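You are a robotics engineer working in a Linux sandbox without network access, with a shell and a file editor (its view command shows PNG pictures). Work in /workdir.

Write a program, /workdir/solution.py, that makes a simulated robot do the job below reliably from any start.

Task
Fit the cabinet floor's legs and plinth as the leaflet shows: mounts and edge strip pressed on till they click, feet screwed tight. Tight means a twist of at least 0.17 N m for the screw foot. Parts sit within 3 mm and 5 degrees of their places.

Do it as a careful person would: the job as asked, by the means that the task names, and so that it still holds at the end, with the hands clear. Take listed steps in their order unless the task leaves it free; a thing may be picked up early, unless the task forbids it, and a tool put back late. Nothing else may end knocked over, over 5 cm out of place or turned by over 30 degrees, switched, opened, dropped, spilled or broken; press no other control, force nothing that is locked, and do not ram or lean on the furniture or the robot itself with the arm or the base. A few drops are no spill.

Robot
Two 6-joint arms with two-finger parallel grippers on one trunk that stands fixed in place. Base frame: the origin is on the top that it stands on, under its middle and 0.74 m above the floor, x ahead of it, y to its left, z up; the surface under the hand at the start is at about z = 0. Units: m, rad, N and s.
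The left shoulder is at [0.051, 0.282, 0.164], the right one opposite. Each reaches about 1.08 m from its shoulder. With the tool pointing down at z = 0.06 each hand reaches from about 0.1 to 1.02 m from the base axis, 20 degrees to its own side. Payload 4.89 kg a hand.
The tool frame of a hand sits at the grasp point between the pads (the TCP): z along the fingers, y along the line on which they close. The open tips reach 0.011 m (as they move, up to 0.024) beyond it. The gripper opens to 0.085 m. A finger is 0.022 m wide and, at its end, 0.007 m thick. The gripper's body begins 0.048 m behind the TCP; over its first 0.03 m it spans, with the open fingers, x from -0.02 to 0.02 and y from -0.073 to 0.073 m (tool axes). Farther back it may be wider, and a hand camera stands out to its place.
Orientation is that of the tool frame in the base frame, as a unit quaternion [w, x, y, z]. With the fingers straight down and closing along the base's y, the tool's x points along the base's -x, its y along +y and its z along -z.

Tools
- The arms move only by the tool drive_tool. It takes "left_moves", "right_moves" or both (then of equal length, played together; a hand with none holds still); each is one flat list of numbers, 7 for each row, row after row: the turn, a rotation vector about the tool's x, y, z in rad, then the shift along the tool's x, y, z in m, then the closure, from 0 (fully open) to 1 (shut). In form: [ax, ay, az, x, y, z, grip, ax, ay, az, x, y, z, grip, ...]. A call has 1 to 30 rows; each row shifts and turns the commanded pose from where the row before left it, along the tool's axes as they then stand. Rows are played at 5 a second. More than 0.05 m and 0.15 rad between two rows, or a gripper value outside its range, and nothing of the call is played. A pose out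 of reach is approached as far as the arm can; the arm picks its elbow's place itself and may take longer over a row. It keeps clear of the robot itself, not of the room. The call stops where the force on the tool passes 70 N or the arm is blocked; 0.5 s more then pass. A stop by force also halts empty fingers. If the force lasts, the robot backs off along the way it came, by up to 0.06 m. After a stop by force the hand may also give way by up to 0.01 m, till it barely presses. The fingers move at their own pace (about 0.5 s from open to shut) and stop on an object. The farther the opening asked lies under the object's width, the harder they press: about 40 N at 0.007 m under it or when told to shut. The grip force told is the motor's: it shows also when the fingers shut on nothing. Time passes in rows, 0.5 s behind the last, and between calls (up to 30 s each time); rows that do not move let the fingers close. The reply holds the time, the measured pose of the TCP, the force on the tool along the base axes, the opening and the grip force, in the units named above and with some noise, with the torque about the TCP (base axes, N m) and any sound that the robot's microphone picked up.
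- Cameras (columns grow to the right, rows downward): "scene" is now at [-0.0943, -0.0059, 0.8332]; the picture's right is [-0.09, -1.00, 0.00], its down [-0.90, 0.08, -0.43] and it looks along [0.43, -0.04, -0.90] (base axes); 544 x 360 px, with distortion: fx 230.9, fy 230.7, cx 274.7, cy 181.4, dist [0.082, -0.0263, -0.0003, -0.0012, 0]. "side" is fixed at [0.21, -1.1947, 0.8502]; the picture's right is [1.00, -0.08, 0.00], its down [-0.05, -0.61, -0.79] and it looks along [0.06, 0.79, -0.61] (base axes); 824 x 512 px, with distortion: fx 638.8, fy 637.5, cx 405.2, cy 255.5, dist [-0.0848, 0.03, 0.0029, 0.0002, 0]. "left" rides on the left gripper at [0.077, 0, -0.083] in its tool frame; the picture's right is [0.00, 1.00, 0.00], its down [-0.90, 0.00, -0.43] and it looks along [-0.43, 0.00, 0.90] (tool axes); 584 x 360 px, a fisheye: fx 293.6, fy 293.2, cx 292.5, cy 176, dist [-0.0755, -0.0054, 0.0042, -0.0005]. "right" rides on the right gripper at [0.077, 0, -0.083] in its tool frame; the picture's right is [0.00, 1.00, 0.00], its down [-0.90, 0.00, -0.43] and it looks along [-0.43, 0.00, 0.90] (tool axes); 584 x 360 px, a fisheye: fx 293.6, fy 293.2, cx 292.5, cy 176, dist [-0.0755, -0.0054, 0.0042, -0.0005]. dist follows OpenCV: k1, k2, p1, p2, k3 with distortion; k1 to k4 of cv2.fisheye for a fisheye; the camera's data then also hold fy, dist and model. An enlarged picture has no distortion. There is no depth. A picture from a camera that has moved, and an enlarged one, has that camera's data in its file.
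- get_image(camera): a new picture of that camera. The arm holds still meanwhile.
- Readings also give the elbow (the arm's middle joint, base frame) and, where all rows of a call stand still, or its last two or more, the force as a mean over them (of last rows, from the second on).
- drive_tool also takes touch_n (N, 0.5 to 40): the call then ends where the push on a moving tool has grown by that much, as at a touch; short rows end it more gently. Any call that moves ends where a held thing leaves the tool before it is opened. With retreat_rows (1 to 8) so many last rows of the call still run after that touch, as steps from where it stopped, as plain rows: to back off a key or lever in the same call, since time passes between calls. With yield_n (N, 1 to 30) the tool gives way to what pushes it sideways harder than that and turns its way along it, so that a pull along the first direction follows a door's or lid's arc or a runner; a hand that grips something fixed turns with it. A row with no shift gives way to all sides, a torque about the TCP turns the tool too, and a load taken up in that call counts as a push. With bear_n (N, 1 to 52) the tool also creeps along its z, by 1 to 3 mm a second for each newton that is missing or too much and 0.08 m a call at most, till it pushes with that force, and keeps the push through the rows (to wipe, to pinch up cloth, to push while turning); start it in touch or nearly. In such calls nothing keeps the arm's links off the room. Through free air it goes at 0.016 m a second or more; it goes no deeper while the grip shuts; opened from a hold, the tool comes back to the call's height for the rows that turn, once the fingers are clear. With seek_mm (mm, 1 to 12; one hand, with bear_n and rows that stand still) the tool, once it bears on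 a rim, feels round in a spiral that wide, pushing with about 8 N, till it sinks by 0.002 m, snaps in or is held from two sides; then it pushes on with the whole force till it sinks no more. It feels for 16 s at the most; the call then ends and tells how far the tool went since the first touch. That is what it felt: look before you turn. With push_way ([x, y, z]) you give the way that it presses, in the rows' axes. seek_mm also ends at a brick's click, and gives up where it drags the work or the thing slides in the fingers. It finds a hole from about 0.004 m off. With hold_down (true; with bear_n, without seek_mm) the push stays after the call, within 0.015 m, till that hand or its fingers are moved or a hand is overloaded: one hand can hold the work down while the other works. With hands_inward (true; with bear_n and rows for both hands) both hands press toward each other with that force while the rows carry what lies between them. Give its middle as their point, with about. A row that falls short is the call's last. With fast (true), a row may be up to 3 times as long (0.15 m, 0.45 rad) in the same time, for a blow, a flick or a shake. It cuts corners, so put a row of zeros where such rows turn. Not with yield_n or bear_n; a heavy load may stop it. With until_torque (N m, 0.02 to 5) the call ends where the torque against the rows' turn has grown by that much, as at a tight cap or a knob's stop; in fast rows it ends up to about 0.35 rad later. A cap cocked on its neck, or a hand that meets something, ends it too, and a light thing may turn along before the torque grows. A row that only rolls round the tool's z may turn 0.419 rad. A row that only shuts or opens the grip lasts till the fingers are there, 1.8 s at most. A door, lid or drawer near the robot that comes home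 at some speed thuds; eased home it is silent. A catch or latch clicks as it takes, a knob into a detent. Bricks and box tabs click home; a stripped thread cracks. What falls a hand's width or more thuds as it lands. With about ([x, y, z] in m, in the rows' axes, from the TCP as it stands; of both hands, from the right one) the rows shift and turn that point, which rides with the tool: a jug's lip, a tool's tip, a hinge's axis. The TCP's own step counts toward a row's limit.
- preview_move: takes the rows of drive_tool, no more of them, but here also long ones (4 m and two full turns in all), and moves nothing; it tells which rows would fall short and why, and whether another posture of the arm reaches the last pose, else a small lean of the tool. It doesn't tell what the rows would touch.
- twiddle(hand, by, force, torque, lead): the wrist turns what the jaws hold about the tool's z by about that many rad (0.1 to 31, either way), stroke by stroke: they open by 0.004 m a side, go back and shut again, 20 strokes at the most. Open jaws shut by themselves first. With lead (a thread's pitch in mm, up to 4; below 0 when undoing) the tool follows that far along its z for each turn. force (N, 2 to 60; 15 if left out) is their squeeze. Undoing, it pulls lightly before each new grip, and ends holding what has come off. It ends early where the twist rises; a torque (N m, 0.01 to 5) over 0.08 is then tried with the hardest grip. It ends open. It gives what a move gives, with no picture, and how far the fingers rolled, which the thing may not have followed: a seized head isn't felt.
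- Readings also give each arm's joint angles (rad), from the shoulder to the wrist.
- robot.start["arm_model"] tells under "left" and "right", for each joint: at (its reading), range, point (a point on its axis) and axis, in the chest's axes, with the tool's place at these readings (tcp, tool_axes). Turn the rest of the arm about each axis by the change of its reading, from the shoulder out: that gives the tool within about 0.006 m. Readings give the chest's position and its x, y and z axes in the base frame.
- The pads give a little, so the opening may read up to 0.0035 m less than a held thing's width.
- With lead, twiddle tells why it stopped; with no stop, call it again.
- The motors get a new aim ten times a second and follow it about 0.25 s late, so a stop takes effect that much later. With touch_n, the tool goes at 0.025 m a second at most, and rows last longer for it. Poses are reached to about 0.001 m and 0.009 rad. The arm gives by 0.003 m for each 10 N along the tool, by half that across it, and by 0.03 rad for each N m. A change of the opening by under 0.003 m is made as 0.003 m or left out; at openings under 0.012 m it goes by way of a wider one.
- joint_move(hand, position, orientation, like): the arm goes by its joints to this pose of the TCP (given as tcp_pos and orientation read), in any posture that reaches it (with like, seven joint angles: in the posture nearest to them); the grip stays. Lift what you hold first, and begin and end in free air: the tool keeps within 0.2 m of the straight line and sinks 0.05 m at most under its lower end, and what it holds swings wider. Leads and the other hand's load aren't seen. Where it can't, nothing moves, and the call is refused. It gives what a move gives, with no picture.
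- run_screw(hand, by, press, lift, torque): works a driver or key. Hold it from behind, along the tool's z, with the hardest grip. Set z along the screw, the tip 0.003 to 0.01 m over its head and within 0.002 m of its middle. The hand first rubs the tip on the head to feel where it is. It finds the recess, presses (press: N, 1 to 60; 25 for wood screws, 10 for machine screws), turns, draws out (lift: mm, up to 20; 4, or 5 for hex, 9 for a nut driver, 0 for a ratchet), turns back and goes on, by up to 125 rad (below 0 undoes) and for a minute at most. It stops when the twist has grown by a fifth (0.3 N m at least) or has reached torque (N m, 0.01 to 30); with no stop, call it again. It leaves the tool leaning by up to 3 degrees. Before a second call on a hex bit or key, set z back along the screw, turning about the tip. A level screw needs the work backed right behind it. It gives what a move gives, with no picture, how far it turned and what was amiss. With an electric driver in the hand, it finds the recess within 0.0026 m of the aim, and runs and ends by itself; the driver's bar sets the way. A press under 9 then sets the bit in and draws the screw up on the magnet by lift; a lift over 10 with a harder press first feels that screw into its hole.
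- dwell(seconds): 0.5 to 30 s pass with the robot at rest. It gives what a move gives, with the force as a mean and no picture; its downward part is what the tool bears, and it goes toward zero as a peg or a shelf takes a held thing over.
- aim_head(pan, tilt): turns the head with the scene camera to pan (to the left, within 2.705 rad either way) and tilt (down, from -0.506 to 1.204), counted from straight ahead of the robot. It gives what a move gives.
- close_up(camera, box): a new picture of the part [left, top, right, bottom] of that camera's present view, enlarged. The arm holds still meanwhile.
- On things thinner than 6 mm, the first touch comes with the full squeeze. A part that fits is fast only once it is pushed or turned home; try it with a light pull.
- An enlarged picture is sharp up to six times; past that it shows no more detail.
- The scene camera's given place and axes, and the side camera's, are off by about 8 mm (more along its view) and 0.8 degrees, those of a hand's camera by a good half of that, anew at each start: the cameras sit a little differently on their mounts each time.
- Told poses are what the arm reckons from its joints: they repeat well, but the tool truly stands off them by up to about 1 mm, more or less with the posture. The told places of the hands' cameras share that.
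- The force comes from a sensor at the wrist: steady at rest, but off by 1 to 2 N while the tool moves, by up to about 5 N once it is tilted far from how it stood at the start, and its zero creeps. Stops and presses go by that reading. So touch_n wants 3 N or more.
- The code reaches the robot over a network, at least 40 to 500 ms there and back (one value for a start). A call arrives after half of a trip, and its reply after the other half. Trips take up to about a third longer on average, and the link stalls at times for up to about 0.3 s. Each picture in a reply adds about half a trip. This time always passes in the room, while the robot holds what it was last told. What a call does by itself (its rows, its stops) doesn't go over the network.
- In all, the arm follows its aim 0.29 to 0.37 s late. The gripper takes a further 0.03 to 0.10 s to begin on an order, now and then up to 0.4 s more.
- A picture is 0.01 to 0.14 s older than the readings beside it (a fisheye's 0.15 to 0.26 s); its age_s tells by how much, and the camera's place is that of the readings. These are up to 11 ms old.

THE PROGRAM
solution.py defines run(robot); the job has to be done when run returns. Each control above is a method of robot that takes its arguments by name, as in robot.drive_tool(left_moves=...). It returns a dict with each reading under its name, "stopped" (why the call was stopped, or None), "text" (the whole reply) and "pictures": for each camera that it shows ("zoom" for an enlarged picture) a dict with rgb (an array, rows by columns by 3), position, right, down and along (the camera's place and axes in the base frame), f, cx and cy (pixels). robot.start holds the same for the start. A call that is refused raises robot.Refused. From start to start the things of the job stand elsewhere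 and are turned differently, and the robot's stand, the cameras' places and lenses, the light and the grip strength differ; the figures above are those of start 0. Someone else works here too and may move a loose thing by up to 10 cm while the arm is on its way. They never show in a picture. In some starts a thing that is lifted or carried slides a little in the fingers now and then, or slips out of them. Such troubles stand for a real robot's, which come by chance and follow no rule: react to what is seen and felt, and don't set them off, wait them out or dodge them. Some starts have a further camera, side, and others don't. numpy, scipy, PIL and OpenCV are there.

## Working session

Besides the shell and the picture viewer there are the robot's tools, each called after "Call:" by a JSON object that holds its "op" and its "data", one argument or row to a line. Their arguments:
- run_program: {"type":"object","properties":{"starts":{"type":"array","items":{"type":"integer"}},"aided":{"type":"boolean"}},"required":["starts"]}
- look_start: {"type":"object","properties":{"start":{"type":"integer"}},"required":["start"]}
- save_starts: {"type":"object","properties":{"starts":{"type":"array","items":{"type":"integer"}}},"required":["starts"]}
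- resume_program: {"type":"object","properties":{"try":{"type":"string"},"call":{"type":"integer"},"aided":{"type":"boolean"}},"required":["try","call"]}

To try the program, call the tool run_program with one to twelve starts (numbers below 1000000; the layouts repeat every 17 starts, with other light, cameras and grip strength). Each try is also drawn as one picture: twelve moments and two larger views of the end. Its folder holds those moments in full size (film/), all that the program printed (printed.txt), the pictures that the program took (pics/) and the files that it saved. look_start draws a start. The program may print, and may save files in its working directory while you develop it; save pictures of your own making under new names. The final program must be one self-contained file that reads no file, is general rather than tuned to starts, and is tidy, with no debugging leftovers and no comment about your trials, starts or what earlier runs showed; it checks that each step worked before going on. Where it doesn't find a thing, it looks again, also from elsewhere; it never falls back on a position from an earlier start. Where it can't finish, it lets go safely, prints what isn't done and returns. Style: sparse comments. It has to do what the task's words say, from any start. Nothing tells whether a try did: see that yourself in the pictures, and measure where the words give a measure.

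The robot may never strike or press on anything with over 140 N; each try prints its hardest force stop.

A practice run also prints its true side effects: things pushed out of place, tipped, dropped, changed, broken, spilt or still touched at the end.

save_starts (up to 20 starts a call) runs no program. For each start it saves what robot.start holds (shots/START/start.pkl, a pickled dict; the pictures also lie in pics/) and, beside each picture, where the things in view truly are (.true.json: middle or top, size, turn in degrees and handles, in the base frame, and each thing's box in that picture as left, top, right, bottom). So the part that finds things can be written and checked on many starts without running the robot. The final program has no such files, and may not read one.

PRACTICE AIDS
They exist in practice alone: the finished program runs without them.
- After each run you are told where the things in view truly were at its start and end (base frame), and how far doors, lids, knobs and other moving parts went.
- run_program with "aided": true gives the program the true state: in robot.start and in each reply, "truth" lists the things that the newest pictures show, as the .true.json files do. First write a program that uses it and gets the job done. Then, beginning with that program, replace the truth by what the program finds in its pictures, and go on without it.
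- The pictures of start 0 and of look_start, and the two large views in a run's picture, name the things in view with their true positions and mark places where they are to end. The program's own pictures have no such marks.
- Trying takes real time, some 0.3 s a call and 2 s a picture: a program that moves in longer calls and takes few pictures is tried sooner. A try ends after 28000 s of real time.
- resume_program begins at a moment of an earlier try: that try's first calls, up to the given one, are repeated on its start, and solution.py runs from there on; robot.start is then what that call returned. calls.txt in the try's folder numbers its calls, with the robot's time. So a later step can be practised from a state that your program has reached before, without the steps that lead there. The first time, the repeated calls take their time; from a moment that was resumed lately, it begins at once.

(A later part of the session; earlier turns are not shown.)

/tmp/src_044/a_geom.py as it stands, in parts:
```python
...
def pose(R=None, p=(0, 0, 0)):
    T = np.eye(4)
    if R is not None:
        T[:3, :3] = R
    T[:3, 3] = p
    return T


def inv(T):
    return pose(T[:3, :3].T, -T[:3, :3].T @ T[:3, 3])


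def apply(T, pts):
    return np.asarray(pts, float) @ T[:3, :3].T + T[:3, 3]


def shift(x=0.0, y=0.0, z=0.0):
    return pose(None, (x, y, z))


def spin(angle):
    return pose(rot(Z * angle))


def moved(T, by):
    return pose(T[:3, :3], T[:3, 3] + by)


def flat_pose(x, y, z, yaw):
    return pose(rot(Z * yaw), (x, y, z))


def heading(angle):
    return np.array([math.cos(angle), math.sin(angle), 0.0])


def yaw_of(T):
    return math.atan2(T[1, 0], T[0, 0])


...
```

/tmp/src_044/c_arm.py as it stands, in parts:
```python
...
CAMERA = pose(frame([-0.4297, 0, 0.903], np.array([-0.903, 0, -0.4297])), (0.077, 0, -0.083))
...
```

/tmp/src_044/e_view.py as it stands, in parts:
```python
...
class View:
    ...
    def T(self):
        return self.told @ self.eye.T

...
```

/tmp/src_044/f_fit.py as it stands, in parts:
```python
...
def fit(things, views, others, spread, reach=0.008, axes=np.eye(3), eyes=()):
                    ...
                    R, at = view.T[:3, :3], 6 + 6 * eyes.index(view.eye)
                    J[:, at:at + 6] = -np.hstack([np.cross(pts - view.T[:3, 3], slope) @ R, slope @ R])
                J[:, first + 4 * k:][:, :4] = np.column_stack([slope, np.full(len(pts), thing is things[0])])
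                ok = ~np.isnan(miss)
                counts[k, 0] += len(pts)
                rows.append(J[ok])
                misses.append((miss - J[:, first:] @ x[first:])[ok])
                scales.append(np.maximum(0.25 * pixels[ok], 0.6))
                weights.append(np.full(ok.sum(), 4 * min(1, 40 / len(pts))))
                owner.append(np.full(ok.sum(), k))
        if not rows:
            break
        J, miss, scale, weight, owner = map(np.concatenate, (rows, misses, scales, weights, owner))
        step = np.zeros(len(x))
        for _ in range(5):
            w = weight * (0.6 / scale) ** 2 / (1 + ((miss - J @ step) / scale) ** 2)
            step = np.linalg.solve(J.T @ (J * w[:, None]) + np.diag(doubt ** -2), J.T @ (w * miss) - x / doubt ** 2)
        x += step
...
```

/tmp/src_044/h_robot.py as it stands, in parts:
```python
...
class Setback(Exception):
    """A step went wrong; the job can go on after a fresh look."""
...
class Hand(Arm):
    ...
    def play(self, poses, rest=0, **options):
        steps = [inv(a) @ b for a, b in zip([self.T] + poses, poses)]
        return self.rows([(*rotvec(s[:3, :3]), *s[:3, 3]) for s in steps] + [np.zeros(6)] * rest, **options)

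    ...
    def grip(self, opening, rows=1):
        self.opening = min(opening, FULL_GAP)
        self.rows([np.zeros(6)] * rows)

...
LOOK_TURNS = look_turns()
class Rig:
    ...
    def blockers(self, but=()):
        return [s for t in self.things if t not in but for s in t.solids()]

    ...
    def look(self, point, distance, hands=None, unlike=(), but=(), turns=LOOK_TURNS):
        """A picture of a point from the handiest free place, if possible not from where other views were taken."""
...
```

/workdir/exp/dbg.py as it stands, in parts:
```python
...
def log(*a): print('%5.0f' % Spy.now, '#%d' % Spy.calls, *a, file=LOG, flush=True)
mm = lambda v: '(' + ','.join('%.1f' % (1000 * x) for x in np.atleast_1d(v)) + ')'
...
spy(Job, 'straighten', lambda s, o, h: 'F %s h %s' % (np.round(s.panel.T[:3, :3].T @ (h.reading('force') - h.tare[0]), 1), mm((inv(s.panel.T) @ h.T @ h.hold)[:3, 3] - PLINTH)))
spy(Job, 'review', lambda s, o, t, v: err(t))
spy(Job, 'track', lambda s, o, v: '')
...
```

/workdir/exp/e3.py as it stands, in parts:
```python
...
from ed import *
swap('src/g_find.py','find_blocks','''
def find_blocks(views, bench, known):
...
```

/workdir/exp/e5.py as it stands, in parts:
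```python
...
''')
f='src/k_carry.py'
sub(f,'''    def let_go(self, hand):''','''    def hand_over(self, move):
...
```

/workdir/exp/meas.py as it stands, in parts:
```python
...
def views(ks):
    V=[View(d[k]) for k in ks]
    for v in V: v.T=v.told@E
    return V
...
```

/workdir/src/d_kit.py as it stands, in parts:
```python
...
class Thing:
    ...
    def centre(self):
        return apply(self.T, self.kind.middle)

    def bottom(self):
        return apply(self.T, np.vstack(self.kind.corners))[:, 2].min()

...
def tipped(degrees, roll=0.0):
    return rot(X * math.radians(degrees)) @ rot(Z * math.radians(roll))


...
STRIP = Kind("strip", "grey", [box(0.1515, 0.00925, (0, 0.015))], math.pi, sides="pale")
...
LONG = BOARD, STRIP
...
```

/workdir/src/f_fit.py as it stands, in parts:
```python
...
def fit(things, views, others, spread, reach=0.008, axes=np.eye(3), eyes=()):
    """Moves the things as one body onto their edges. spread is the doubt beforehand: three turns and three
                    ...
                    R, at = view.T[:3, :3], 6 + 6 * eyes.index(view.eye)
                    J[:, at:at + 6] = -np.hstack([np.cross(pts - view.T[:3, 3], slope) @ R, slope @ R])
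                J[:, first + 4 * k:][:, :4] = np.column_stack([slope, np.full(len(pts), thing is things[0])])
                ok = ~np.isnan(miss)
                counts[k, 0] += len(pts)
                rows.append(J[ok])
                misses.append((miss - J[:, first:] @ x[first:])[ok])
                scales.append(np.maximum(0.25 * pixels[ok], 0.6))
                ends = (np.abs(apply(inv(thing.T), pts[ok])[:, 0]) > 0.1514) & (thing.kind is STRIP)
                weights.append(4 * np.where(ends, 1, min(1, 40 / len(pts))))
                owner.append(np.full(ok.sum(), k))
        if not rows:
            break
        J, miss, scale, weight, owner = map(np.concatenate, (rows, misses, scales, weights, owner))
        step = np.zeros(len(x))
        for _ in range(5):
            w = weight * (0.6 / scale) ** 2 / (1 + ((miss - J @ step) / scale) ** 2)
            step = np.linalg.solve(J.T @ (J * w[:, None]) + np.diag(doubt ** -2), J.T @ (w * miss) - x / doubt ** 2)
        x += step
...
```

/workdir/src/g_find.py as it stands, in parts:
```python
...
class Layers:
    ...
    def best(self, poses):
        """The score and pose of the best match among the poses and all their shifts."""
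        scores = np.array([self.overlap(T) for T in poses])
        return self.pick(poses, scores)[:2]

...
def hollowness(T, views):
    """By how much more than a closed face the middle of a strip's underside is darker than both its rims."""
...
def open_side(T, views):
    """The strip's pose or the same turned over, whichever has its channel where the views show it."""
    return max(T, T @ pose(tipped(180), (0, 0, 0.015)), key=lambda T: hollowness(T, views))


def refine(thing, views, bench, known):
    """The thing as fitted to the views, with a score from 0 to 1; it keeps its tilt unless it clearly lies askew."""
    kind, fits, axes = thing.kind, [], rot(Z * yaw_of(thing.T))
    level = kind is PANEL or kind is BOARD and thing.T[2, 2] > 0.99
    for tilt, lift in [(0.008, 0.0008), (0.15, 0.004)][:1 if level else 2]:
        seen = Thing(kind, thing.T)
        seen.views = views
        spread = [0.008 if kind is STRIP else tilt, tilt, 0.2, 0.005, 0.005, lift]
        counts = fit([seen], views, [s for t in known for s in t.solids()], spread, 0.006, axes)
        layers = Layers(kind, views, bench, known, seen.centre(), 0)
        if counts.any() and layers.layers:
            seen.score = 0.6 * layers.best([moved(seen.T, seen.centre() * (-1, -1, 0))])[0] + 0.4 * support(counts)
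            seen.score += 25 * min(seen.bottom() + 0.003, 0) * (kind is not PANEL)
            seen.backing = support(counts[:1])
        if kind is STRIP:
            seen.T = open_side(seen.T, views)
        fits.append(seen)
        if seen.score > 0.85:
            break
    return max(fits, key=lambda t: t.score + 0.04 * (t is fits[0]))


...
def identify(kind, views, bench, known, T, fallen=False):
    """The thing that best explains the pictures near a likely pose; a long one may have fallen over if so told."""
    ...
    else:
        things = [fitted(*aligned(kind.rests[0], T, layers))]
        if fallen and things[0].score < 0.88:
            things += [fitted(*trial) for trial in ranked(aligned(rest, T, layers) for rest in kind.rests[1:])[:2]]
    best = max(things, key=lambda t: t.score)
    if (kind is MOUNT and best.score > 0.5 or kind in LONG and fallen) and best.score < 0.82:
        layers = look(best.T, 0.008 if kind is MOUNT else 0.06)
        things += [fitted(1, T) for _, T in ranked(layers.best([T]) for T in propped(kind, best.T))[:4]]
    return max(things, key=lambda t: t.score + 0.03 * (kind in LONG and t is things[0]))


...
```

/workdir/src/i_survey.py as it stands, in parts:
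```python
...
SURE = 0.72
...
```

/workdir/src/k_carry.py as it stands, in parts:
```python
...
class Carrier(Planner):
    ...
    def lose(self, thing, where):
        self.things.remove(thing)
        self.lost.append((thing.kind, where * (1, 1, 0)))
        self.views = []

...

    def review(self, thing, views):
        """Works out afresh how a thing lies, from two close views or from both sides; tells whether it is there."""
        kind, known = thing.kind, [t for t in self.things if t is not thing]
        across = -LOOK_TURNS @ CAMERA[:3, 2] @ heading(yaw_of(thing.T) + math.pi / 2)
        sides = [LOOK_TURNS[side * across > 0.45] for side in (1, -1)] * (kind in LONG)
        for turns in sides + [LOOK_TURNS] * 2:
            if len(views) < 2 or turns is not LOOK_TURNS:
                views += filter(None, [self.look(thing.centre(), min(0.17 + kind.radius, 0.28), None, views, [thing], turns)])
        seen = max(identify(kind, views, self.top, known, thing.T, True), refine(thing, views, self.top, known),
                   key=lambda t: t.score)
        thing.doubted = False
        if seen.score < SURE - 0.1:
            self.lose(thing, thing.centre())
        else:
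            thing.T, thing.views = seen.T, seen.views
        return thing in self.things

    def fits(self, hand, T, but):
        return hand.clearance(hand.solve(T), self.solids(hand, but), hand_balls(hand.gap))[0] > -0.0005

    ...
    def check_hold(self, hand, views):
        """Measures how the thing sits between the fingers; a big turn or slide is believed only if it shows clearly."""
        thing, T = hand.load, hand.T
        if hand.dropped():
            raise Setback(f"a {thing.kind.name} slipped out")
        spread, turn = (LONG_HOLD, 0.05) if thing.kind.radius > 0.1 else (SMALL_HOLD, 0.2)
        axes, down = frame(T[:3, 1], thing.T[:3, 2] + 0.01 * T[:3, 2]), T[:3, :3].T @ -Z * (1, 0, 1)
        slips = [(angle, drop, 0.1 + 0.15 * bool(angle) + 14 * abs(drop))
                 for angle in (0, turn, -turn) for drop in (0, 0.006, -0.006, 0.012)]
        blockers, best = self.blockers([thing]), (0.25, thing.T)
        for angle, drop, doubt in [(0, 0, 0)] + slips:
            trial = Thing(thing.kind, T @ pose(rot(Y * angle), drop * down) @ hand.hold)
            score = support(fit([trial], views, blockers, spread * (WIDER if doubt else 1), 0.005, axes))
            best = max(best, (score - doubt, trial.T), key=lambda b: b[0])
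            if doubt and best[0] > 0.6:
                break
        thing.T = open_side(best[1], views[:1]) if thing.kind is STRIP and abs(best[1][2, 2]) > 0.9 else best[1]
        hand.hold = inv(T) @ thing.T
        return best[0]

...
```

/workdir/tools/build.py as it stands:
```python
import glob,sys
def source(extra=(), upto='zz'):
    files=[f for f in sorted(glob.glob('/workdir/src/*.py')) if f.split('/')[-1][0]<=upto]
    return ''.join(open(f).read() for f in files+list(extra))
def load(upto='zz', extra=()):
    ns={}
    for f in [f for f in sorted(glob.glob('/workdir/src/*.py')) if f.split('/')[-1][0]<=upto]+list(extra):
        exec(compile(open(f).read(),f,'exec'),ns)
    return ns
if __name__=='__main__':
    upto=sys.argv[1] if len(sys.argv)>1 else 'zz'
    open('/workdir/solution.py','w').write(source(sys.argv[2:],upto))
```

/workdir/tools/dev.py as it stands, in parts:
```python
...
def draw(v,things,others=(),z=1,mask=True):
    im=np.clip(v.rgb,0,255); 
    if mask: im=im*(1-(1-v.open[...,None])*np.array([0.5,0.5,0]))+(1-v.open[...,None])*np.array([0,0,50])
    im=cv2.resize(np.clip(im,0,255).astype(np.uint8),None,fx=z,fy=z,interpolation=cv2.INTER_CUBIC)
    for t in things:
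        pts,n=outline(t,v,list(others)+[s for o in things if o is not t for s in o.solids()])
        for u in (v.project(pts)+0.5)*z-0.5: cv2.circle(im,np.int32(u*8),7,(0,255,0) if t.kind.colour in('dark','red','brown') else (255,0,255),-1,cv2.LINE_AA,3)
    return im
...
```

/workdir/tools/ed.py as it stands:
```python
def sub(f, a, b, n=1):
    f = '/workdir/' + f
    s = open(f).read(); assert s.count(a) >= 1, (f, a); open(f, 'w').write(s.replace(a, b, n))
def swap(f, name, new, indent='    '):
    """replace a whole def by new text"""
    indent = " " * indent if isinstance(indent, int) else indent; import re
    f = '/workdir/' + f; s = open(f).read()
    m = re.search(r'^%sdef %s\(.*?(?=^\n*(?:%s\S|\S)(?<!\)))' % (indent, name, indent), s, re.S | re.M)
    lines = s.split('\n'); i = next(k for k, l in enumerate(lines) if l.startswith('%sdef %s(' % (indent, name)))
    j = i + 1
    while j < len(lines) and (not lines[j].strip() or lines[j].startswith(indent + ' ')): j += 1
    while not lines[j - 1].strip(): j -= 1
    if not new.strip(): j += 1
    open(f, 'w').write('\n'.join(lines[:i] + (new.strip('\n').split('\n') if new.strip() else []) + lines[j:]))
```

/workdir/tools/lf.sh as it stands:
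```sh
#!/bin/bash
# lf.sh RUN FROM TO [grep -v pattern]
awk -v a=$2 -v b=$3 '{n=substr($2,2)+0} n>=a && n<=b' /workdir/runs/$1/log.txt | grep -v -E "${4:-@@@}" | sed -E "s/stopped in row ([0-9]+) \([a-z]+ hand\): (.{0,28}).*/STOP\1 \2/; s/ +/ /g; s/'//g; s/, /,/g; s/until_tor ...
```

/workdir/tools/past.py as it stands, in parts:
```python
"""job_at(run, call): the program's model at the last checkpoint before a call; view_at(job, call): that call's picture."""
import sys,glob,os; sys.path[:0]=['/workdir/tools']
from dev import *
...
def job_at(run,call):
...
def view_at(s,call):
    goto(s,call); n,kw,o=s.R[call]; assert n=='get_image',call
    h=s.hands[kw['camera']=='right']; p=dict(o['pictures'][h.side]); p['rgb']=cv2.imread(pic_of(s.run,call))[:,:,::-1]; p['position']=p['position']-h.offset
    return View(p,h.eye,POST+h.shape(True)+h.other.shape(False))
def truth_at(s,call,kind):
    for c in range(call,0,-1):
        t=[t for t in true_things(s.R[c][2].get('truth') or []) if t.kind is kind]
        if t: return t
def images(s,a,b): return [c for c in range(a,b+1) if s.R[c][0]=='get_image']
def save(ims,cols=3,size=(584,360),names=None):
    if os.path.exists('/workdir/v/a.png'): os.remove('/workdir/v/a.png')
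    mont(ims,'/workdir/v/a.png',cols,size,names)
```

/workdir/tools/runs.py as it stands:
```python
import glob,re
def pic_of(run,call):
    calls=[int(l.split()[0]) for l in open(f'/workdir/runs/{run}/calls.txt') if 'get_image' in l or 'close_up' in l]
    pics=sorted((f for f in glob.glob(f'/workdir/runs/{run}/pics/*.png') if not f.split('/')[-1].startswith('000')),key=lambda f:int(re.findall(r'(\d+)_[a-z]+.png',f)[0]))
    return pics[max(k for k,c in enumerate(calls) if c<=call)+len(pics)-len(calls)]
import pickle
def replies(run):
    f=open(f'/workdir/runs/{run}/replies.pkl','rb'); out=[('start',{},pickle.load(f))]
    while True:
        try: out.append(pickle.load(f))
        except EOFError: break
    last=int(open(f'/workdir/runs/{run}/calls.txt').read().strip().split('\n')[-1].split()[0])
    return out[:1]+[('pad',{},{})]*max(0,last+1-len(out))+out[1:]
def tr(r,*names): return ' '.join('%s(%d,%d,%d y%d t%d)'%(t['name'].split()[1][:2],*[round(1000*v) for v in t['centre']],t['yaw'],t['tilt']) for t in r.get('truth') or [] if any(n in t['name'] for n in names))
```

```bash
cd /workdir && cat > /tmp/e2.py <<'E'
import sys; sys.path[:0]=['/workdir/tools']
from ed import *
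sub('src/g_find.py','''            seen.T = open_side(seen.T, views)
''','''            seen.T = open_side(seen.T, views)
            seen.score += 0.3 * min(hollowness(seen.T, views), 0.15)
''')
sub('src/g_find.py','t.score + 0.03 * (kind in LONG','t.score + 0.015 * (kind in LONG')
swap('src/k_carry.py','review','''    def review(self, thing, views):
        """Works out afresh how a thing lies, from close above and from the side; tells whether it is still there."""
        kind, known = thing.kind, [t for t in self.things if t is not thing]
        back, across = -LOOK_TURNS @ CAMERA[:3, 2], heading(yaw_of(thing.T) + math.pi / 2)
        if kind in LONG:
            looks = [(0.16, back[:, 2] > 0.9), (0.28, back @ across > 0.45), (0.28, back @ across < -0.45)]
        else:
            looks = [(0.17 + kind.radius, back[:, 2] > 0)] * 2
        for distance, chosen in looks[len(views):]:
            views += filter(None, [self.look(thing.centre(), distance, None, views, [thing], LOOK_TURNS[chosen])])
        seen = max(identify(kind, views, self.top, known, thing.T, True), refine(thing, views, self.top, known),
                   key=lambda t: t.score)
        thing.doubted = False
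        if seen.score < SURE - 0.1:
            self.lose(thing, thing.centre())
        else:
            thing.T, thing.views = seen.T, seen.views
        return thing in self.things
''',4)
E
python /tmp/e2.py; python tools/build.py zz exp/dbg.py; cat > exp/s12.py <<'E'
import sys,time; sys.path[:0]=['/workdir/tools','/workdir/exp']
from past import *
np.set_printoptions(precision=1,suppress=True,linewidth=170)
old=NS['refine']
def spyr(*a):
    t=old(*a); print('      %.2f'%t.score,t.T[:3,2],'%.1f'%(1000*t.bottom())); return t
NS['refine']=spyr
for run,cs,K in ('043_start44',(493,495,497),STRIP),('044_start44',(528,530,532),STRIP),('044_start44',(562,564,566),STRIP),('041_start52',(519,523,525),STRIP),('041_start52',(527,539,541),STRIP):
    s=job_at(run,cs[0]); V=[view_at(s,c) for c in cs]; t=truth_at(s,cs[-1],K)[0]; t0=time.time()
    known=[k for k in s.things if k.kind is not K]
    x=identify(K,V,s.top,known,moved(t.T,(0.004,0.004,0)),True)
    print(run,cs,'true z',t.T[:3,2],'%.2f'%x.score,1000*(x.centre()-t.centre()),x.T[:3,2],'%.1fs'%(time.time()-t0))
    for r in STRIP.rests[:2]: print('   alone: %.2f'%old(Thing(STRIP,moved(spin(yaw_of(t.T))@r,t.centre()*(1,1,0))),V[:1],s.top,known).score)
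E
OMP_NUM_THREADS=1 python exp/s12.py
```

```text
      0.77 [-0.  0.  1.] 2.0
      0.85 [-0. -1.  0.] 0.1
      0.77 [-0.  0.  1.] 2.0
043_start44 (493, 495, 497) true z [0. 1. 0.] 0.85 [-0.5 -0.1  0.6] [-0. -1.  0.] 0.7s
   alone: 0.71
   alone: 0.84
      0.82 [0. 0. 1.] -0.3
      0.82 [0. 0. 1.] -0.3
      0.72 [0. 1. 0.] -2.1
044_start44 (528, 530, 532) true z [0. 0. 1.] 0.82 [ 0.4 -0.8 -0.7] [0. 0. 1.] 0.7s
   alone: 0.86
   alone: 0.85
      0.83 [-0. -0. -1.] -1.0
      0.83 [-0. -0. -1.] -1.1
      0.78 [-0.  1.  0.] -2.1
044_start44 (562, 564, 566) true z [-0.  0. -1.] 0.83 [-1.6  0.1 -1.2] [-0. -0. -1.] 0.8s
   alone: 0.88
   alone: 0.82
      0.75 [-0.  0.  1.] -0.4
      0.75 [-0.  0.  1.] 0.2
      0.87 [ 1.  -0.2  0. ] -1.0
041_start52 (519, 523, 525) true z [-1.   0.2  0. ] 0.87 [1.2 0.6 0.2] [ 1.  -0.2  0. ] 0.7s
   alone: 0.62
   alone: 0.81
      0.75 [-0. -0.  1.] 1.2
      0.86 [ 1.  -0.2  0. ] -0.2
      0.74 [-0. -0.  1.] 1.4
041_start52 (527, 539, 541) true z [-1.   0.2  0. ] 0.86 [0.6 0.2 0.1] [ 1.  -0.2  0. ] 0.7s
   alone: 0.68
   alone: 0.81
```

```bash
cd /workdir && cat > exp/s13.py <<'E'
import sys,time; sys.path[:0]=['/workdir/tools','/workdir/exp']
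from past import *
np.set_printoptions(precision=1,suppress=True,linewidth=170)
for f in sorted(glob.glob('runs/041_*/log.txt')+glob.glob('runs/036_*/log.txt')):
    L=open(f).read().split('\n'); run=f.split('/')[1]; on=False
    for a,b,c3 in zip(L,L[1:],L[2:]):
        if 'next_move' in a: on=' strip ' in a and 'FINAL' in a
        if on and ' watch from' in a and 'check_hold' in c3:
            c=int(c3.split()[1][1:]); s=job_at(run,c); V=[view_at(s,c-1),view_at(s,c)]; hand=s.hands[s.R[c-1][1]['camera']=='right']
            t=truth_at(s,c,STRIP)[0]; tr=t.T
            if (tr[:3,2]@s.board.place[:3,2])<0.9 or True:
                cands=[tr,flat_pose(*t.centre(),yaw_of(tr)+math.pi)@pose(tipped(math.degrees(math.acos(min(1,tr[2,2])))))@shift(*-STRIP.middle)]
                tr=min(cands,key=lambda T:abs(T[:3,2]@hand.T[:3,1]))
            s.things=[k for k in s.things if k.kind is not STRIP]+[t]; out=[]
            for d in 0,0.003,-0.003,0.005,-0.005,0.008,-0.008:
                t.T=tr@shift(d); hand.load=t; hand.hold=inv(hand.T)@t.T; hand.opening=0.0108
                sc=s.check_hold(hand,V); out.append(1000*(inv(tr)@t.T)[0,3])
            print(run,np.array(out),'%.2f'%sc,'hol %.2f %.2f'%(hollowness(t.T,V[:1]),hollowness(t.T@pose(tipped(180),(0,0,0.015)),V[:1])),t.T[2,2].round(2)); break
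E
OMP_NUM_THREADS=1 python exp/s13.py
```

```text
036_start12 [ 0.6  1.3  0.   1.7 -0.4  8.8 -9.7] 0.85 hol 0.00 -0.24 0.99
036_start14 [ 0.6  3.1 -2.9  4.9 -6.   7.8 -7.7] 0.52 hol 0.00 -0.24 0.98
036_start15 [-1.1  3.8 -2.1  5.1 -2.8  8.1 -9.2] 0.76 hol 0.00 -0.25 0.99
036_start18 [-0.3  0.4 -1.1  4.8 -1.6  7.4 -7.9] 0.80 hol 0.00 -0.22 0.99
036_start2 [ 0.1  0.7 -0.5  1.1 -1.1  7.8 -7.1] 0.76 hol 0.00 -0.25 0.99
036_start28 [-0.1  0.7 -0.8  1.7 -1.4  5.9 -6.9] 0.82 hol 0.00 -0.24 0.99
036_start3 [-0.5  0.9 -1.7  4.9 -2.2  7.5 -7.7] 0.82 hol 0.00 -0.23 0.99
036_start7 [-0.1  0.6 -0.6  1.  -4.6  7.3 -5.2] 0.89 hol 0.00 -0.22 0.99
036_start9 [ 0.9  1.6  0.2  2.  -5.4  7.5 -6.6] 0.60 hol 0.00 -0.24 0.99Traceback (most recent call last):
  File "/workdir/exp/s13.py", line 9, in <module>
    c=int(c3.split()[1][1:]); s=job_at(run,c); V=[view_at(s,c-1),view_at(s,c)]; hand=s.hands[s.R[c-1][1]['camera']=='right']
                                                  ~~~~~~~^^^^^^^
  File "/workdir/tools/past.py", line 23, in view_at
    goto(s,call); n,kw,o=s.R[call]; assert n=='get_image',call
                                           ^^^^^^^^^^^^^^
AssertionError: 505
```

```bash
cd /workdir && cat > exp/s13.py <<'E'
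import sys,time; sys.path[:0]=['/workdir/tools','/workdir/exp']
from past import *
np.set_printoptions(precision=1,suppress=True,linewidth=170)
K=NS[sys.argv[1]]; ims=[]
for f in sorted(glob.glob('runs/041_*/log.txt')+glob.glob('runs/036_*/log.txt')):
    L=open(f).read().split('\n'); run=f.split('/')[1]; on=False
    for a,b,c3 in zip(L,L[1:],L[2:]):
        if 'next_move' in a: on=' %s '%K.name in a and 'FINAL' in a
        if on and ' watch from' in a and 'check_hold' in c3:
            c=int(c3.split()[1][1:]); s=job_at(run,c)
            if s.R[c][0]!='get_image' or s.R[c-1][0]!='get_image': print(run,'skip',len(s.R),c); break
            V=[view_at(s,c-1),view_at(s,c)]; hand=s.hands[s.R[c-1][1]['camera']=='right']
            t=truth_at(s,c,K)[0]; tr=t.T
            cands=[tr,flat_pose(*t.centre(),yaw_of(tr)+math.pi)@pose(tipped(math.degrees(math.acos(min(1,tr[2,2])))))@shift(*-K.middle)]
            tr=min(cands,key=lambda T:abs(T[:3,2]@hand.T[:3,1]))
            s.things=[k for k in s.things if k.kind is not K]+[t]; out=[]
            for d in 0,0.003,-0.003,0.005,-0.005,0.008,-0.008:
                t.T=tr@shift(d); hand.load=t; hand.hold=inv(hand.T)@t.T; hand.opening=0.001
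                sc=s.check_hold(hand,V)
                fit([t],V,s.blockers([t]),(1e-4,1e-4,1e-4,0.005,1e-4,1e-4),0.012,t.T[:3,:3]); out.append(1000*(inv(tr)@t.T)[0,3])
            print(run,np.array(out),'%.2f'%sc); break
E
OMP_NUM_THREADS=1 python exp/s13.py STRIP
```

```text
036_start12 [0.8 0.8 0.8 0.8 0.8 0.9 0.7] 0.85
036_start14 [ 2.8  3.1 -7.6  3.7 -7.8  6.3 -7.4] 0.52
036_start15 [-1.5 -1.5 -1.6 -1.5 -1.7 -1.5 -1.7] 0.76
036_start18 [-0.4 -0.3 -0.6  4.7 -0.7  4.7 -0.5] 0.80
036_start2 [0.1 0.2 0.1 0.2 0.1 0.2 0. ] 0.76
036_start28 [-0.2 -0.1 -0.1 -0.1 -0.2  0.3 -0.2] 0.82
036_start3 [-0.5 -0.5 -0.5  0.1 -0.4  0.1 -0.6] 0.82
036_start7 [-0.1 -0.1 -0.1 -0.  -0.2 -0.  -0.2] 0.89
036_start9 [1.1 1.3 1.1 1.3 1.3 1.1 1.1] 0.60
041_start44 skip 538 506
041_start45 [-0.   0.2 -0.3  0.2 -0.4  0.3 -0.2] 0.81
041_start46 [0.2 0.2 0.2 0.3 0.2 0.3 0.1] 0.74
041_start47 [0.6 0.8 0.4 0.9 0.4 0.8 0.7] 0.90
041_start48 skip 502 469
041_start49 [0.8 0.9 0.8 0.9 0.8 0.9 0.8] 0.84
041_start50 [-0.  -0.  -0.1 -0.  -0.1  0.  -0.1] 0.82
041_start51 [-1.2 -1.2 -1.2 -1.  -1.1 -1.  -1. ] 0.88
041_start53 [-0.4 -0.4 -0.4 -0.5 -0.5 -0.5 -0.6] 0.73
041_start54 [-0.3 -0.3 -0.4 -0.2 -0.5  0.  -0.4] 0.79
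041_start55 skip 788 742
```

```bash
cd /workdir && sed -i "s/return out\[:1\]+\[('pad',{},{})\]\*max(0,last+1-len(out))+out\[1:\]/return out[:1]+[('pad',{},{})]*max(0,last+1-len(out))*(out[1][2]['time']>20)+out[1:]/" tools/runs.py && tools/lf.sh 041_start44 500 508 | cut -c1-120; python - <<'E'
s=open('/workdir/exp/s13.py').read()
s=s.replace("if s.R[c][0]!='get_image' or s.R[c-1][0]!='get_image': print(run,'skip',len(s.R),c); break","c0=images(s,c-6,c-1)[-1]")
s=s.replace("V=[view_at(s,c-1),view_at(s,c)]; hand=s.hands[s.R[c-1][1]['camera']=='right']","c0=[k for k in images(s,c-6,c) if s.R[k][1]['camera']!=s.R[c][1]['camera']][-1]; V=[view_at(s,c0),view_at(s,c)]; hand=s.hands[s.R[c0][1]['camera']=='right']")
s=s.replace("print(run,np.array(out),'%.2f'%sc); break","print(run,np.array(out),'%.2f'%sc); t.T=tr\n            if run in sys.argv: ims+=[draw(v,[t],z=1,mask=False) for v in V]\n            break")
s+="if ims: save(ims,2,(876,540))\n"
open('/workdir/exp/s13.py','w').write(s)
E
OMP_NUM_THREADS=1 python exp/s13.py STRIP 036_start14 036_start18 | grep -E "start(14|18|44|48|55)"
```

```text
 984 #506 follow_panel True err (-0.6,-0.2,-0.2) yaw -0.4 tilt 0.0/0 at (348.5,-162.2,20.8) 100.6 
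 984 #506 check_hold 0.77 err (-0.7,0.5,-0.3) yaw -0.4 tilt 6.9/7 hold (-0.3,0.3,29.4) 
036_start14 [ 2.8  3.1 -7.6  3.7 -7.8  6.3 -7.4] 0.52
036_start18 [-0.4 -0.3 -0.6  4.7 -0.7  4.7 -0.5] 0.80
041_start44 [ 0.6  0.6  0.6  0.7 -0.1  0.8  0.5] 0.65
041_start48 [5.1 5.  4.9 5.6 4.7 5.9 4.8] 0.46
041_start55 [0.1 0.2 0.1 0.3 0.  0.3 0. ] 0.87
```

View /workdir/v/a.png

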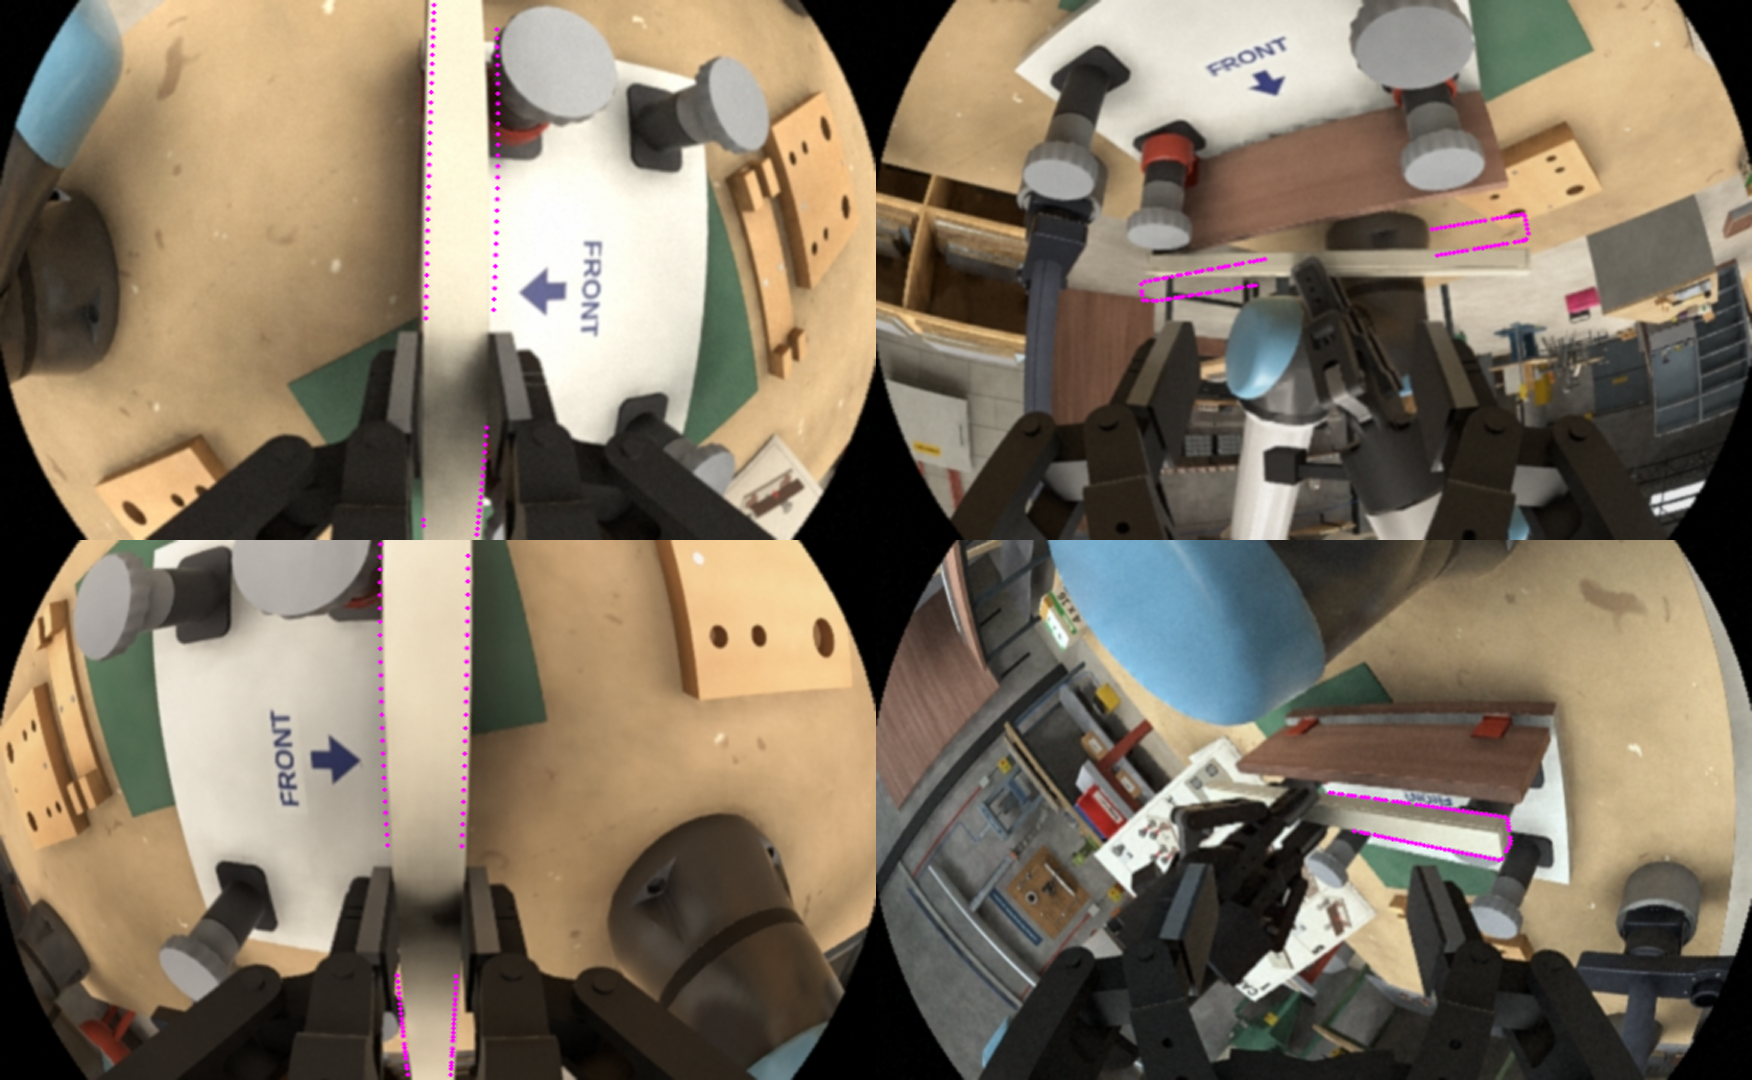

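```bash
cd /workdir && cat > /tmp/e3.py <<'E'
import sys; sys.path[:0]=['/workdir/tools']
from ed import *
sub('src/f_fit.py','''                ends = (np.abs(apply(inv(thing.T), pts[ok])[:, 0]) > 0.1514) & (thing.kind is STRIP)
                weights.append(4 * np.where(ends, 1, min(1, 40 / len(pts))))
''','''                weights.append(np.full(ok.sum(), 4 * min(1, 40 / len(pts))))
''')
E
python /tmp/e3.py;  OMP_NUM_THREADS=1 python exp/s13.py STRIP & OMP_NUM_THREADS=1 python exp/s13.py BOARD > /tmp/b.txt; wait; echo; cat /tmp/b.txt
```

```text
036_start12 [0.8 0.8 0.7 0.9 0.7 0.9 0.7] 0.87
036_start14 [ 2.5  3.3  1.9  6.  -7.2  6.8 -7.7] 0.55
036_start15 [-1.5 -1.5 -1.6 -1.4 -1.7 -1.4 -9.6] 0.78
036_start18 [-0.5 -0.3 -0.6  4.7 -0.6 -0.4 -0.6] 0.80
036_start2 [ 0.1  0.1 -0.   0.2  0.   0.3  0. ] 0.77
036_start28 [ 0.  -0.1 -0.1  0.1 -0.2  0.1 -0.2] 0.76
036_start3 [-0.5 -0.6 -0.5  0.1 -0.8 -0.1 -1. ] 0.80
036_start7 [-0.  -0.  -0.1  0.  -0.2  0.1 -0.2] 0.87
036_start9 [1.1 1.3 1.3 1.2 1.3 1.2 1.2] 0.64
041_start44 [ 0.6  0.7  0.6  0.7 -0.2  0.2 -0.2] 0.59
041_start45 [ 0.   0.3 -0.1  0.2 -0.1  0.3 -0.2] 0.79
041_start46 [ 0.2  0.2  0.1  0.3  0.1  0.4 -7.2] 0.77
041_start47 [0.6 0.8 0.4 0.8 0.4 0.8 0.5] 0.91
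041_start48 [ 4.4  5.   4.7  5.2  2.1  5.1 -8.1] 0.47
041_start49 [0.9 0.9 0.7 0.9 0.7 1.  0.7] 0.83
041_start50 [-0.  -0.  -0.1  0.  -0.1  0.1 -0.1] 0.78
041_start51 [-1.1 -1.1 -1.  -1.  -1.2 -0.9 -1.1] 0.89
041_start53 [-0.5 -0.6 -0.6 -0.6 -0.9 -0.4 -0.8] 0.72
041_start54 [-0.3 -0.2 -0.5 -0.1 -0.6  0.  -0.6] 0.79
041_start55 [0.1 0.3 0.1 0.4 0.1 0.3 0. ] 0.87

036_start12 [-0.2 -0.2 -0.2 -0.2 -0.2 -0.1 -0.3] 0.69
036_start14 [-0.6 -0.5 -0.6 -0.6 -0.6 -0.5 -0.6] 0.81
036_start15 [ 1.3  1.3 -1.2  1.4  1.2  1.4  1.2] 0.78
036_start16 [1.7 1.8 1.6 1.9 1.7 2.1 1.7] 0.53
036_start18 [ 0.2  0.5 -0.2  1.   0.   0.3 -0.3] 0.81
036_start2 [ 0.   0.   0.   0.  -0.   0.  -0.1] 0.75
036_start28 [ 0.1  0.1  0.1  0.1  0.1  0.2 -0. ] 0.76
036_start3 [-0.6 -0.6 -0.9 -0.6 -0.9 -0.5 -0.8] 0.74
036_start7 [0.3 0.3 0.3 0.4 0.3 0.3 0.2] 0.77
036_start9 [0.9 1.  0.7 1.  0.6 1.  0.7] 0.75
041_start44 [-0.4 -0.4 -0.5 -0.4 -0.5 -0.4 -0.6] 0.75
041_start45 [-0.  -0.  -0.1 -0.  -0.1  0.  -0.1] 0.76
041_start46 [-0.1 -0.  -0.2 -0.  -0.1 -0.1 -0.2] 0.70
041_start47 [0.3 0.5 0.2 0.5 0.1 0.5 0.3] 0.84
041_start48 [-0.3 -0.3 -0.4 -0.4 -0.4 -0.4 -0.4] 0.66
041_start49 [-0.7 -0.7 -0.7 -0.7 -0.7 -0.6 -0.8] 0.77
041_start50 [0.3 0.4 0.3 0.4 0.2 0.4 0.2] 0.82
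041_start51 [-0.  -0.1 -0.1  0.1 -0.1  0.1 -0.1] 0.74
041_start52 [-1.4 -1.3 -2.3 -0.9 -2.  -1.  -1.4] 0.81
041_start53 [-0.1 -0.1 -0.1 -0.  -0.1  0.  -0.2] 0.74
041_start54 [0.1 0.1 0.1 0.1 0.  0.1 0. ] 0.67Traceback (most recent call last):
  File "/workdir/exp/s13.py", line 12, in <module>
    c0=[k for k in images(s,c-6,c) if s.R[k][1]['camera']!=s.R[c][1]['camera']][-1]; V=[view_at(s,c0),view_at(s,c)]; hand=s.hands[s.R[c0][1]['camera']=='right']
                                                           ~~~~~~~~~^^^^^^^^^^
KeyError: 'camera'
```

```bash
cd /workdir && cat > /tmp/e4.py <<'E'
import sys; sys.path[:0]=['/workdir/tools']
from ed import *
sub('src/k_carry.py','''        thing.T = open_side(best[1], views[:1]) if thing.kind is STRIP and abs(best[1][2, 2]) > 0.9 else best[1]
        hand.hold = inv(T) @ thing.T
''','''        thing.T = best[1]
        if thing.kind in LONG and len(views) > 1 and best[0] > 0.55:
            fit([thing], views, blockers, LENGTHWISE, 0.012, thing.T[:3, :3])
        if thing.kind is STRIP and abs(thing.T[2, 2]) > 0.9:
            thing.T = open_side(thing.T, views[:1])
        hand.hold = inv(T) @ thing.T
''')
sub('src/k_carry.py','''WIDER =''','''LENGTHWISE = np.array([1e-4, 1e-4, 1e-4, 0.005, 1e-4, 1e-4])
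WIDER =''')
E
python /tmp/e4.py; cat > exp/drop.py <<'E'


# development only: lets the board and the strip fall once on their way, to practise picking them up again
import random
FALLS = {}
_follow = Hand.follow
def follow(s, poses, rest=2):
    kind = s.load and s.load.kind
    if kind in LONG:
        rnd = random.Random(int(1e4 * FIRST['left_tcp_pos'][0] + 1e3 * FIRST['pictures']['left']['f']) + (kind is STRIP))
        left = FALLS.setdefault(kind, rnd.choice([4, 5, 6, 7, 8, 10, 12]) if kind is STRIP or rnd.random() < 0.75 else -1)
        if 0 < left <= len(poses):
            FALLS[kind] = -1; s.play(poses[:left]); shut = s.opening
            s.grip(s.gap + 0.006, 2); s.grip(shut, 2); log('XDROP', kind.name, mm(s.T[:3, 3]), s.gap)
            raise Setback('dropped on purpose')
        FALLS[kind] = left - len(poses)
    return _follow(s, poses, rest)
Hand.follow = follow
E
python tools/build.py zz exp/dbg.py exp/drop.py && sed -i "s/spy(Job, 'review', lambda s, o, t, v: err(t))/spy(Job, 'review', lambda s, o, t, v: '%s %s %s z %s' % (t.kind.name, o, err(t), np.round(t.T[:3, 2], 1)))/" exp/dbg.py && python tools/build.py zz exp/dbg.py exp/drop.py && cat exp/smoke.py | head -30; OMP_NUM_THREADS=1 timeout 500 python exp/smoke.py 3 2>&1 | tail -5
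```

```text
import sys; sys.path[:0]=['tools']
import os
from mock import *
ns=Job.__init__.__globals__
n=int(sys.argv[1]); R=Mock(n); J=Job(R); world=true_world(n)
def fake_find(kind,views,bench,known,count):
    out=[t for t in world if t.kind is kind and t not in known]
    for t in out: t.score=0.9
    return out
ns['find']=fake_find; ns['find_bench']=lambda v:box((-0.07,0.77),(-0.7,0.7),1)
ns['fit']=lambda things,views,*a,**k:np.full((len(views),2),100.)
ns['refine']=lambda t,*a:Thing(t.kind,t.T,0.9); Job.unsnapped=lambda s:0
def tp(s,v): return 0.9
Job.track_plinth=tp; Hand.push=lambda s:np.zeros(3)
J.face_front=lambda:None
ns['Hand'].dropped=lambda s:False; Job.click_in=lambda s,h,slot:s.lower(h,slot,0) or True; ns['Hand'].twist=lambda s:0.3
ns['Hand'].gap=property(lambda s:s.opening+(0.008 if getattr(s,'sq',0) else 0))
og=ns['Hand'].grip
def g(s,o,rows=1): s.sq=o<s.opening; s.sq and setattr(s,'sq',1); og(s,o,rows)
ns['Hand'].grip=g
Job.sink=lambda s,h,slot,height,**k:s.lower(h,slot,0.0005)
ost=Job.stroke
Job.stroke=lambda s,h,slot,a: ost(s,h,slot,a) or slot.turned>19
of=Job.fill
def fill(s,slot):
    t=time.time(); r=of(s,slot); print(slot.kind.name[0],r,'%.0f/%.0fs'%(R.r['time'],time.time()-t),end=' | ',flush=True); return r
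Job.fill=fill
J.work(); J.finish(); print('end',R.r['time'])
    ~~~~~~~~~~~^^^^^^^^^^^^^^^^^^^^^^^^^^^^^^^^^^^^^^^^^^
  File "/workdir/src/i_survey.py", line 29, in gather
    found = find(kind, self.views, self.top, self.things, count, fallen) if count else []
            ~~~~^^^^^^^^^^^^^^^^^^^^^^^^^^^^^^^^^^^^^^^^^^^^^^^^^^^^^^^^
TypeError: fake_find() takes 5 positional arguments but 6 were given
```

```bash
cd /workdir && sed -i 's/def fake_find(kind,views,bench,known,count):/def fake_find(kind,views,bench,known,count,fallen=False):/' exp/smoke.py && sed -i "s/^J.face_front=lambda:None/J.face_front=lambda:None; ns['find_blocks']=lambda *a:[t for t in world if t.kind is BLOCK]; ns['open_side']=lambda T,v:T/" exp/smoke.py && OMP_NUM_THREADS=1 timeout 500 python exp/smoke.py 3 2>&1 | tail -5
```

```text
m True 118/1s | m True 176/3s | m True 233/3s | m True 304/3s | c True 345/1s | c True 383/0s | f True 494/2s | f True 603/2s | f True 715/1s | f True 823/1s | b True 858/0s | s True 924/1s | end 930.0000000000417
```

Call:
{"op": "run_program", "data": {
  "starts": [56,57,58,59,60,61,62,63,64,65,66,67],
  "aided": true
}}

```text
start 56: the simulator could not run this start; take another

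start 57: the simulator could not run this start; take another

start 58: the simulator could not run this start; take another

start 59: the simulator could not run this start; take another

start 60: the simulator could not run this start; take another

start 61: the simulator could not run this start; take another

start 62: the simulator could not run this start; take another

start 63: the simulator could not run this start; take another

start 64: the simulator could not run this start; take another

start 65: the program ran to its end; ended at 1290 s after 575 calls; force stops 0; side effects: none; picture: runs/045_start65/film.png
truly, at the start (base frame, m): cabinet floor panel middle [0.247, -0.074, 0.012], turned -28.0 degrees; plinth clip middle [0.511, 0.215, 0.015], turned -133.0 degrees; plinth clip middle [0.245, -0.576, 0.015], turned -118.0 degrees; plinth board middle [0.34, 0.11, 0.047], turned 0.0 degrees; leg mount middle [0.186, 0.153, 0.02], turned 26.0 degrees; screw foot middle [0.117, 0.302, 0.028], turned -81.0 degrees; leg mount middle [0.527, -0.374, 0.02], turned 97.0 degrees; screw foot middle [0.477, -0.462, 0.028], turned 83.0 degrees; leg mount middle [0.345, 0.19, 0.044], turned -90.0 degrees; screw foot middle [0.293, 0.366, 0.028], turned 169.0 degrees; leg mount middle [0.27, -0.284, 0.028], turned -19.0 degrees; screw foot middle [0.419, -0.403, 0.02], turned 83.0 degrees; plinth edge strip middle [0.256, -0.316, 0.008], turned 7.0 degrees; leaflet middle [0.642, -0.11, 0.133], turned -85.0 degrees; taped screw carton middle [0.71, -0.65, 0.03], turned -98.0 degrees
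truly, at the end (base frame, m): cabinet floor panel middle [0.247, -0.075, 0.012], turned -28.0 degrees; plinth clip middle [0.308, -0.184, 0.041], turned -29.0 degrees; plinth clip middle [0.123, -0.085, 0.041], turned -28.0 degrees; plinth board middle [0.204, -0.156, 0.069], turned -28.0 degrees; leg mount middle [0.13, -0.072, 0.041], turned -29.0 degrees; screw foot middle [0.13, -0.072, 0.083], turned -36.0 degrees; leg mount middle [0.316, -0.17, 0.041], turned -29.0 degrees; screw foot middle [0.364, -0.079, 0.083], turned 146.0 degrees; leg mount middle [0.364, -0.079, 0.041], turned -29.0 degrees; screw foot middle [0.316, -0.17, 0.083], turned -17.0 degrees; leg mount middle [0.179, 0.02, 0.041], turned 151.0 degrees; screw foot middle [0.179, 0.02, 0.083], turned -168.0 degrees; plinth edge strip middle [0.204, -0.156, 0.103], turned -28.0 degrees
Setback: a foot was not gripped well
Setback: dropped on purpose
All parts are fitted.

start 66: the simulator could not run this start; take another

start 67: the program ran to its end; ended at 3423 s after 731 calls; force stops 0; side effects: none; picture: runs/045_start67/film.png
truly, at the start (base frame, m): cabinet floor panel middle [0.287, 0.015, 0.012], turned -2.0 degrees; plinth clip middle [0.493, 0.343, 0.015], turned -178.0 degrees; plinth clip middle [0.632, -0.239, 0.015], turned 61.0 degrees; plinth board middle [0.34, 0.26, 0.047], turned 0.0 degrees; leg mount middle [0.186, 0.388, 0.02], turned 122.0 degrees; screw foot middle [0.202, 0.504, 0.028], turned 99.0 degrees; leg mount middle [0.507, -0.243, 0.02], turned -50.0 degrees; screw foot middle [0.255, -0.384, 0.028], turned 47.0 degrees; leg mount middle [0.261, 0.177, 0.023], turned -82.0 degrees; screw foot middle [0.345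, 0.425, 0.036], turned -90.0 degrees; leg mount middle [0.15, -0.184, 0.028], turned -155.0 degrees; screw foot middle [0.146, -0.266, 0.028], turned 165.0 degrees; plinth edge strip middle [0.276, -0.155, 0.008], turned -2.0 degrees; taped screw carton middle [0.71, -0.5, 0.03], turned -98.0 degrees; leaflet middle [0.617, 0.066, 0.133], turned -91.0 degrees
truly, at the end (base frame, m): cabinet floor panel middle [0.286, 0.02, 0.012], turned 0.0 degrees; plinth clip middle [0.392, -0.047, 0.041], turned 0.0 degrees; plinth clip middle [0.182, -0.048, 0.041], turned 0.0 degrees; plinth board middle [0.287, -0.072, 0.069], turned 0.0 degrees; leg mount middle [0.181, 0.071, 0.041], turned 179.0 degrees; screw foot middle [0.181, 0.071, 0.083], turned 119.0 degrees; leg mount middle [0.391, 0.072, 0.041], turned -1.0 degrees; screw foot middle [0.182, -0.033, 0.083], turned 74.0 degrees; leg mount middle [0.182, -0.033, 0.041], turned 179.0 degrees; screw foot middle [0.391, 0.072, 0.083], turned -136.0 degrees; leg mount middle [0.392, -0.032, 0.041], turned 179.0 degrees; screw foot middle [0.392, -0.032, 0.083], turned -153.0 degrees; plinth edge strip middle [0.287, -0.072, 0.103], turned 0.0 degrees
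Setback: dropped on purpose
Setback: dropped on purpose
Setback: a board was not found
Setback: a board was not found
Setback: a board was not found
Setback: a board was not found
Setback: a board was not found
All parts are fitted.
```

```bash
cd /workdir; ls -d runs/045*; for d in runs/045*; do echo $d $(ls $d | tr '\n' ' ' | cut -c1-100); done; df -h /workdir /tmp | cat; free -g; du -sh runs
```

```text
runs/045_start56
runs/045_start57
runs/045_start58
runs/045_start59
runs/045_start60
runs/045_start61
runs/045_start62
runs/045_start63
runs/045_start64
runs/045_start65
runs/045_start66
runs/045_start67
runs/045_start56 ck_118.pkl ck_170.pkl ck_219.pkl log.txt pics printed.txt replies.pkl solution.py
runs/045_start57 ck_122.pkl ck_83.pkl log.txt pics printed.txt replies.pkl solution.py
runs/045_start58 ck_123.pkl ck_84.pkl log.txt pics printed.txt replies.pkl solution.py
runs/045_start59 ck_101.pkl ck_63.pkl log.txt pics printed.txt replies.pkl solution.py
runs/045_start60 ck_127.pkl ck_166.pkl ck_86.pkl log.txt pics printed.txt replies.pkl solution.py
runs/045_start61 ck_109.pkl ck_153.pkl ck_68.pkl log.txt pics printed.txt replies.pkl solution.py
runs/045_start62 ck_73.pkl log.txt pics printed.txt replies.pkl solution.py
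runs/045_start63 ck_103.pkl ck_140.pkl ck_177.pkl ck_197.pkl ck_217.pkl ck_66.pkl log.txt pics printed.txt replies.pk
runs/045_start64 ck_72.pkl ck_95.pkl log.txt pics printed.txt replies.pkl solution.py
runs/045_start65 calls.txt ck_131.pkl ck_169.pkl ck_191.pkl ck_211.pkl ck_261.pkl ck_365.pkl ck_429.pkl ck_493.pkl ck
runs/045_start66 ck_107.pkl ck_149.pkl ck_187.pkl ck_207.pkl ck_63.pkl log.txt pics printed.txt replies.pkl solution.
runs/045_start67 calls.txt ck_100.pkl ck_140.pkl ck_179.pkl ck_200.pkl ck_221.pkl ck_273.pkl ck_322.pkl ck_371.pkl ck
Filesystem      Size  Used Avail Use% Mounted on
/dev/vda        252G  8.8G   73G  11% /
/dev/vda        252G  8.8G   73G  11% /
               total        used        free      shared  buff/cache   available
Mem:               3           0           3           0           0           3
Swap:              0           0           0
6.7G	runs
```

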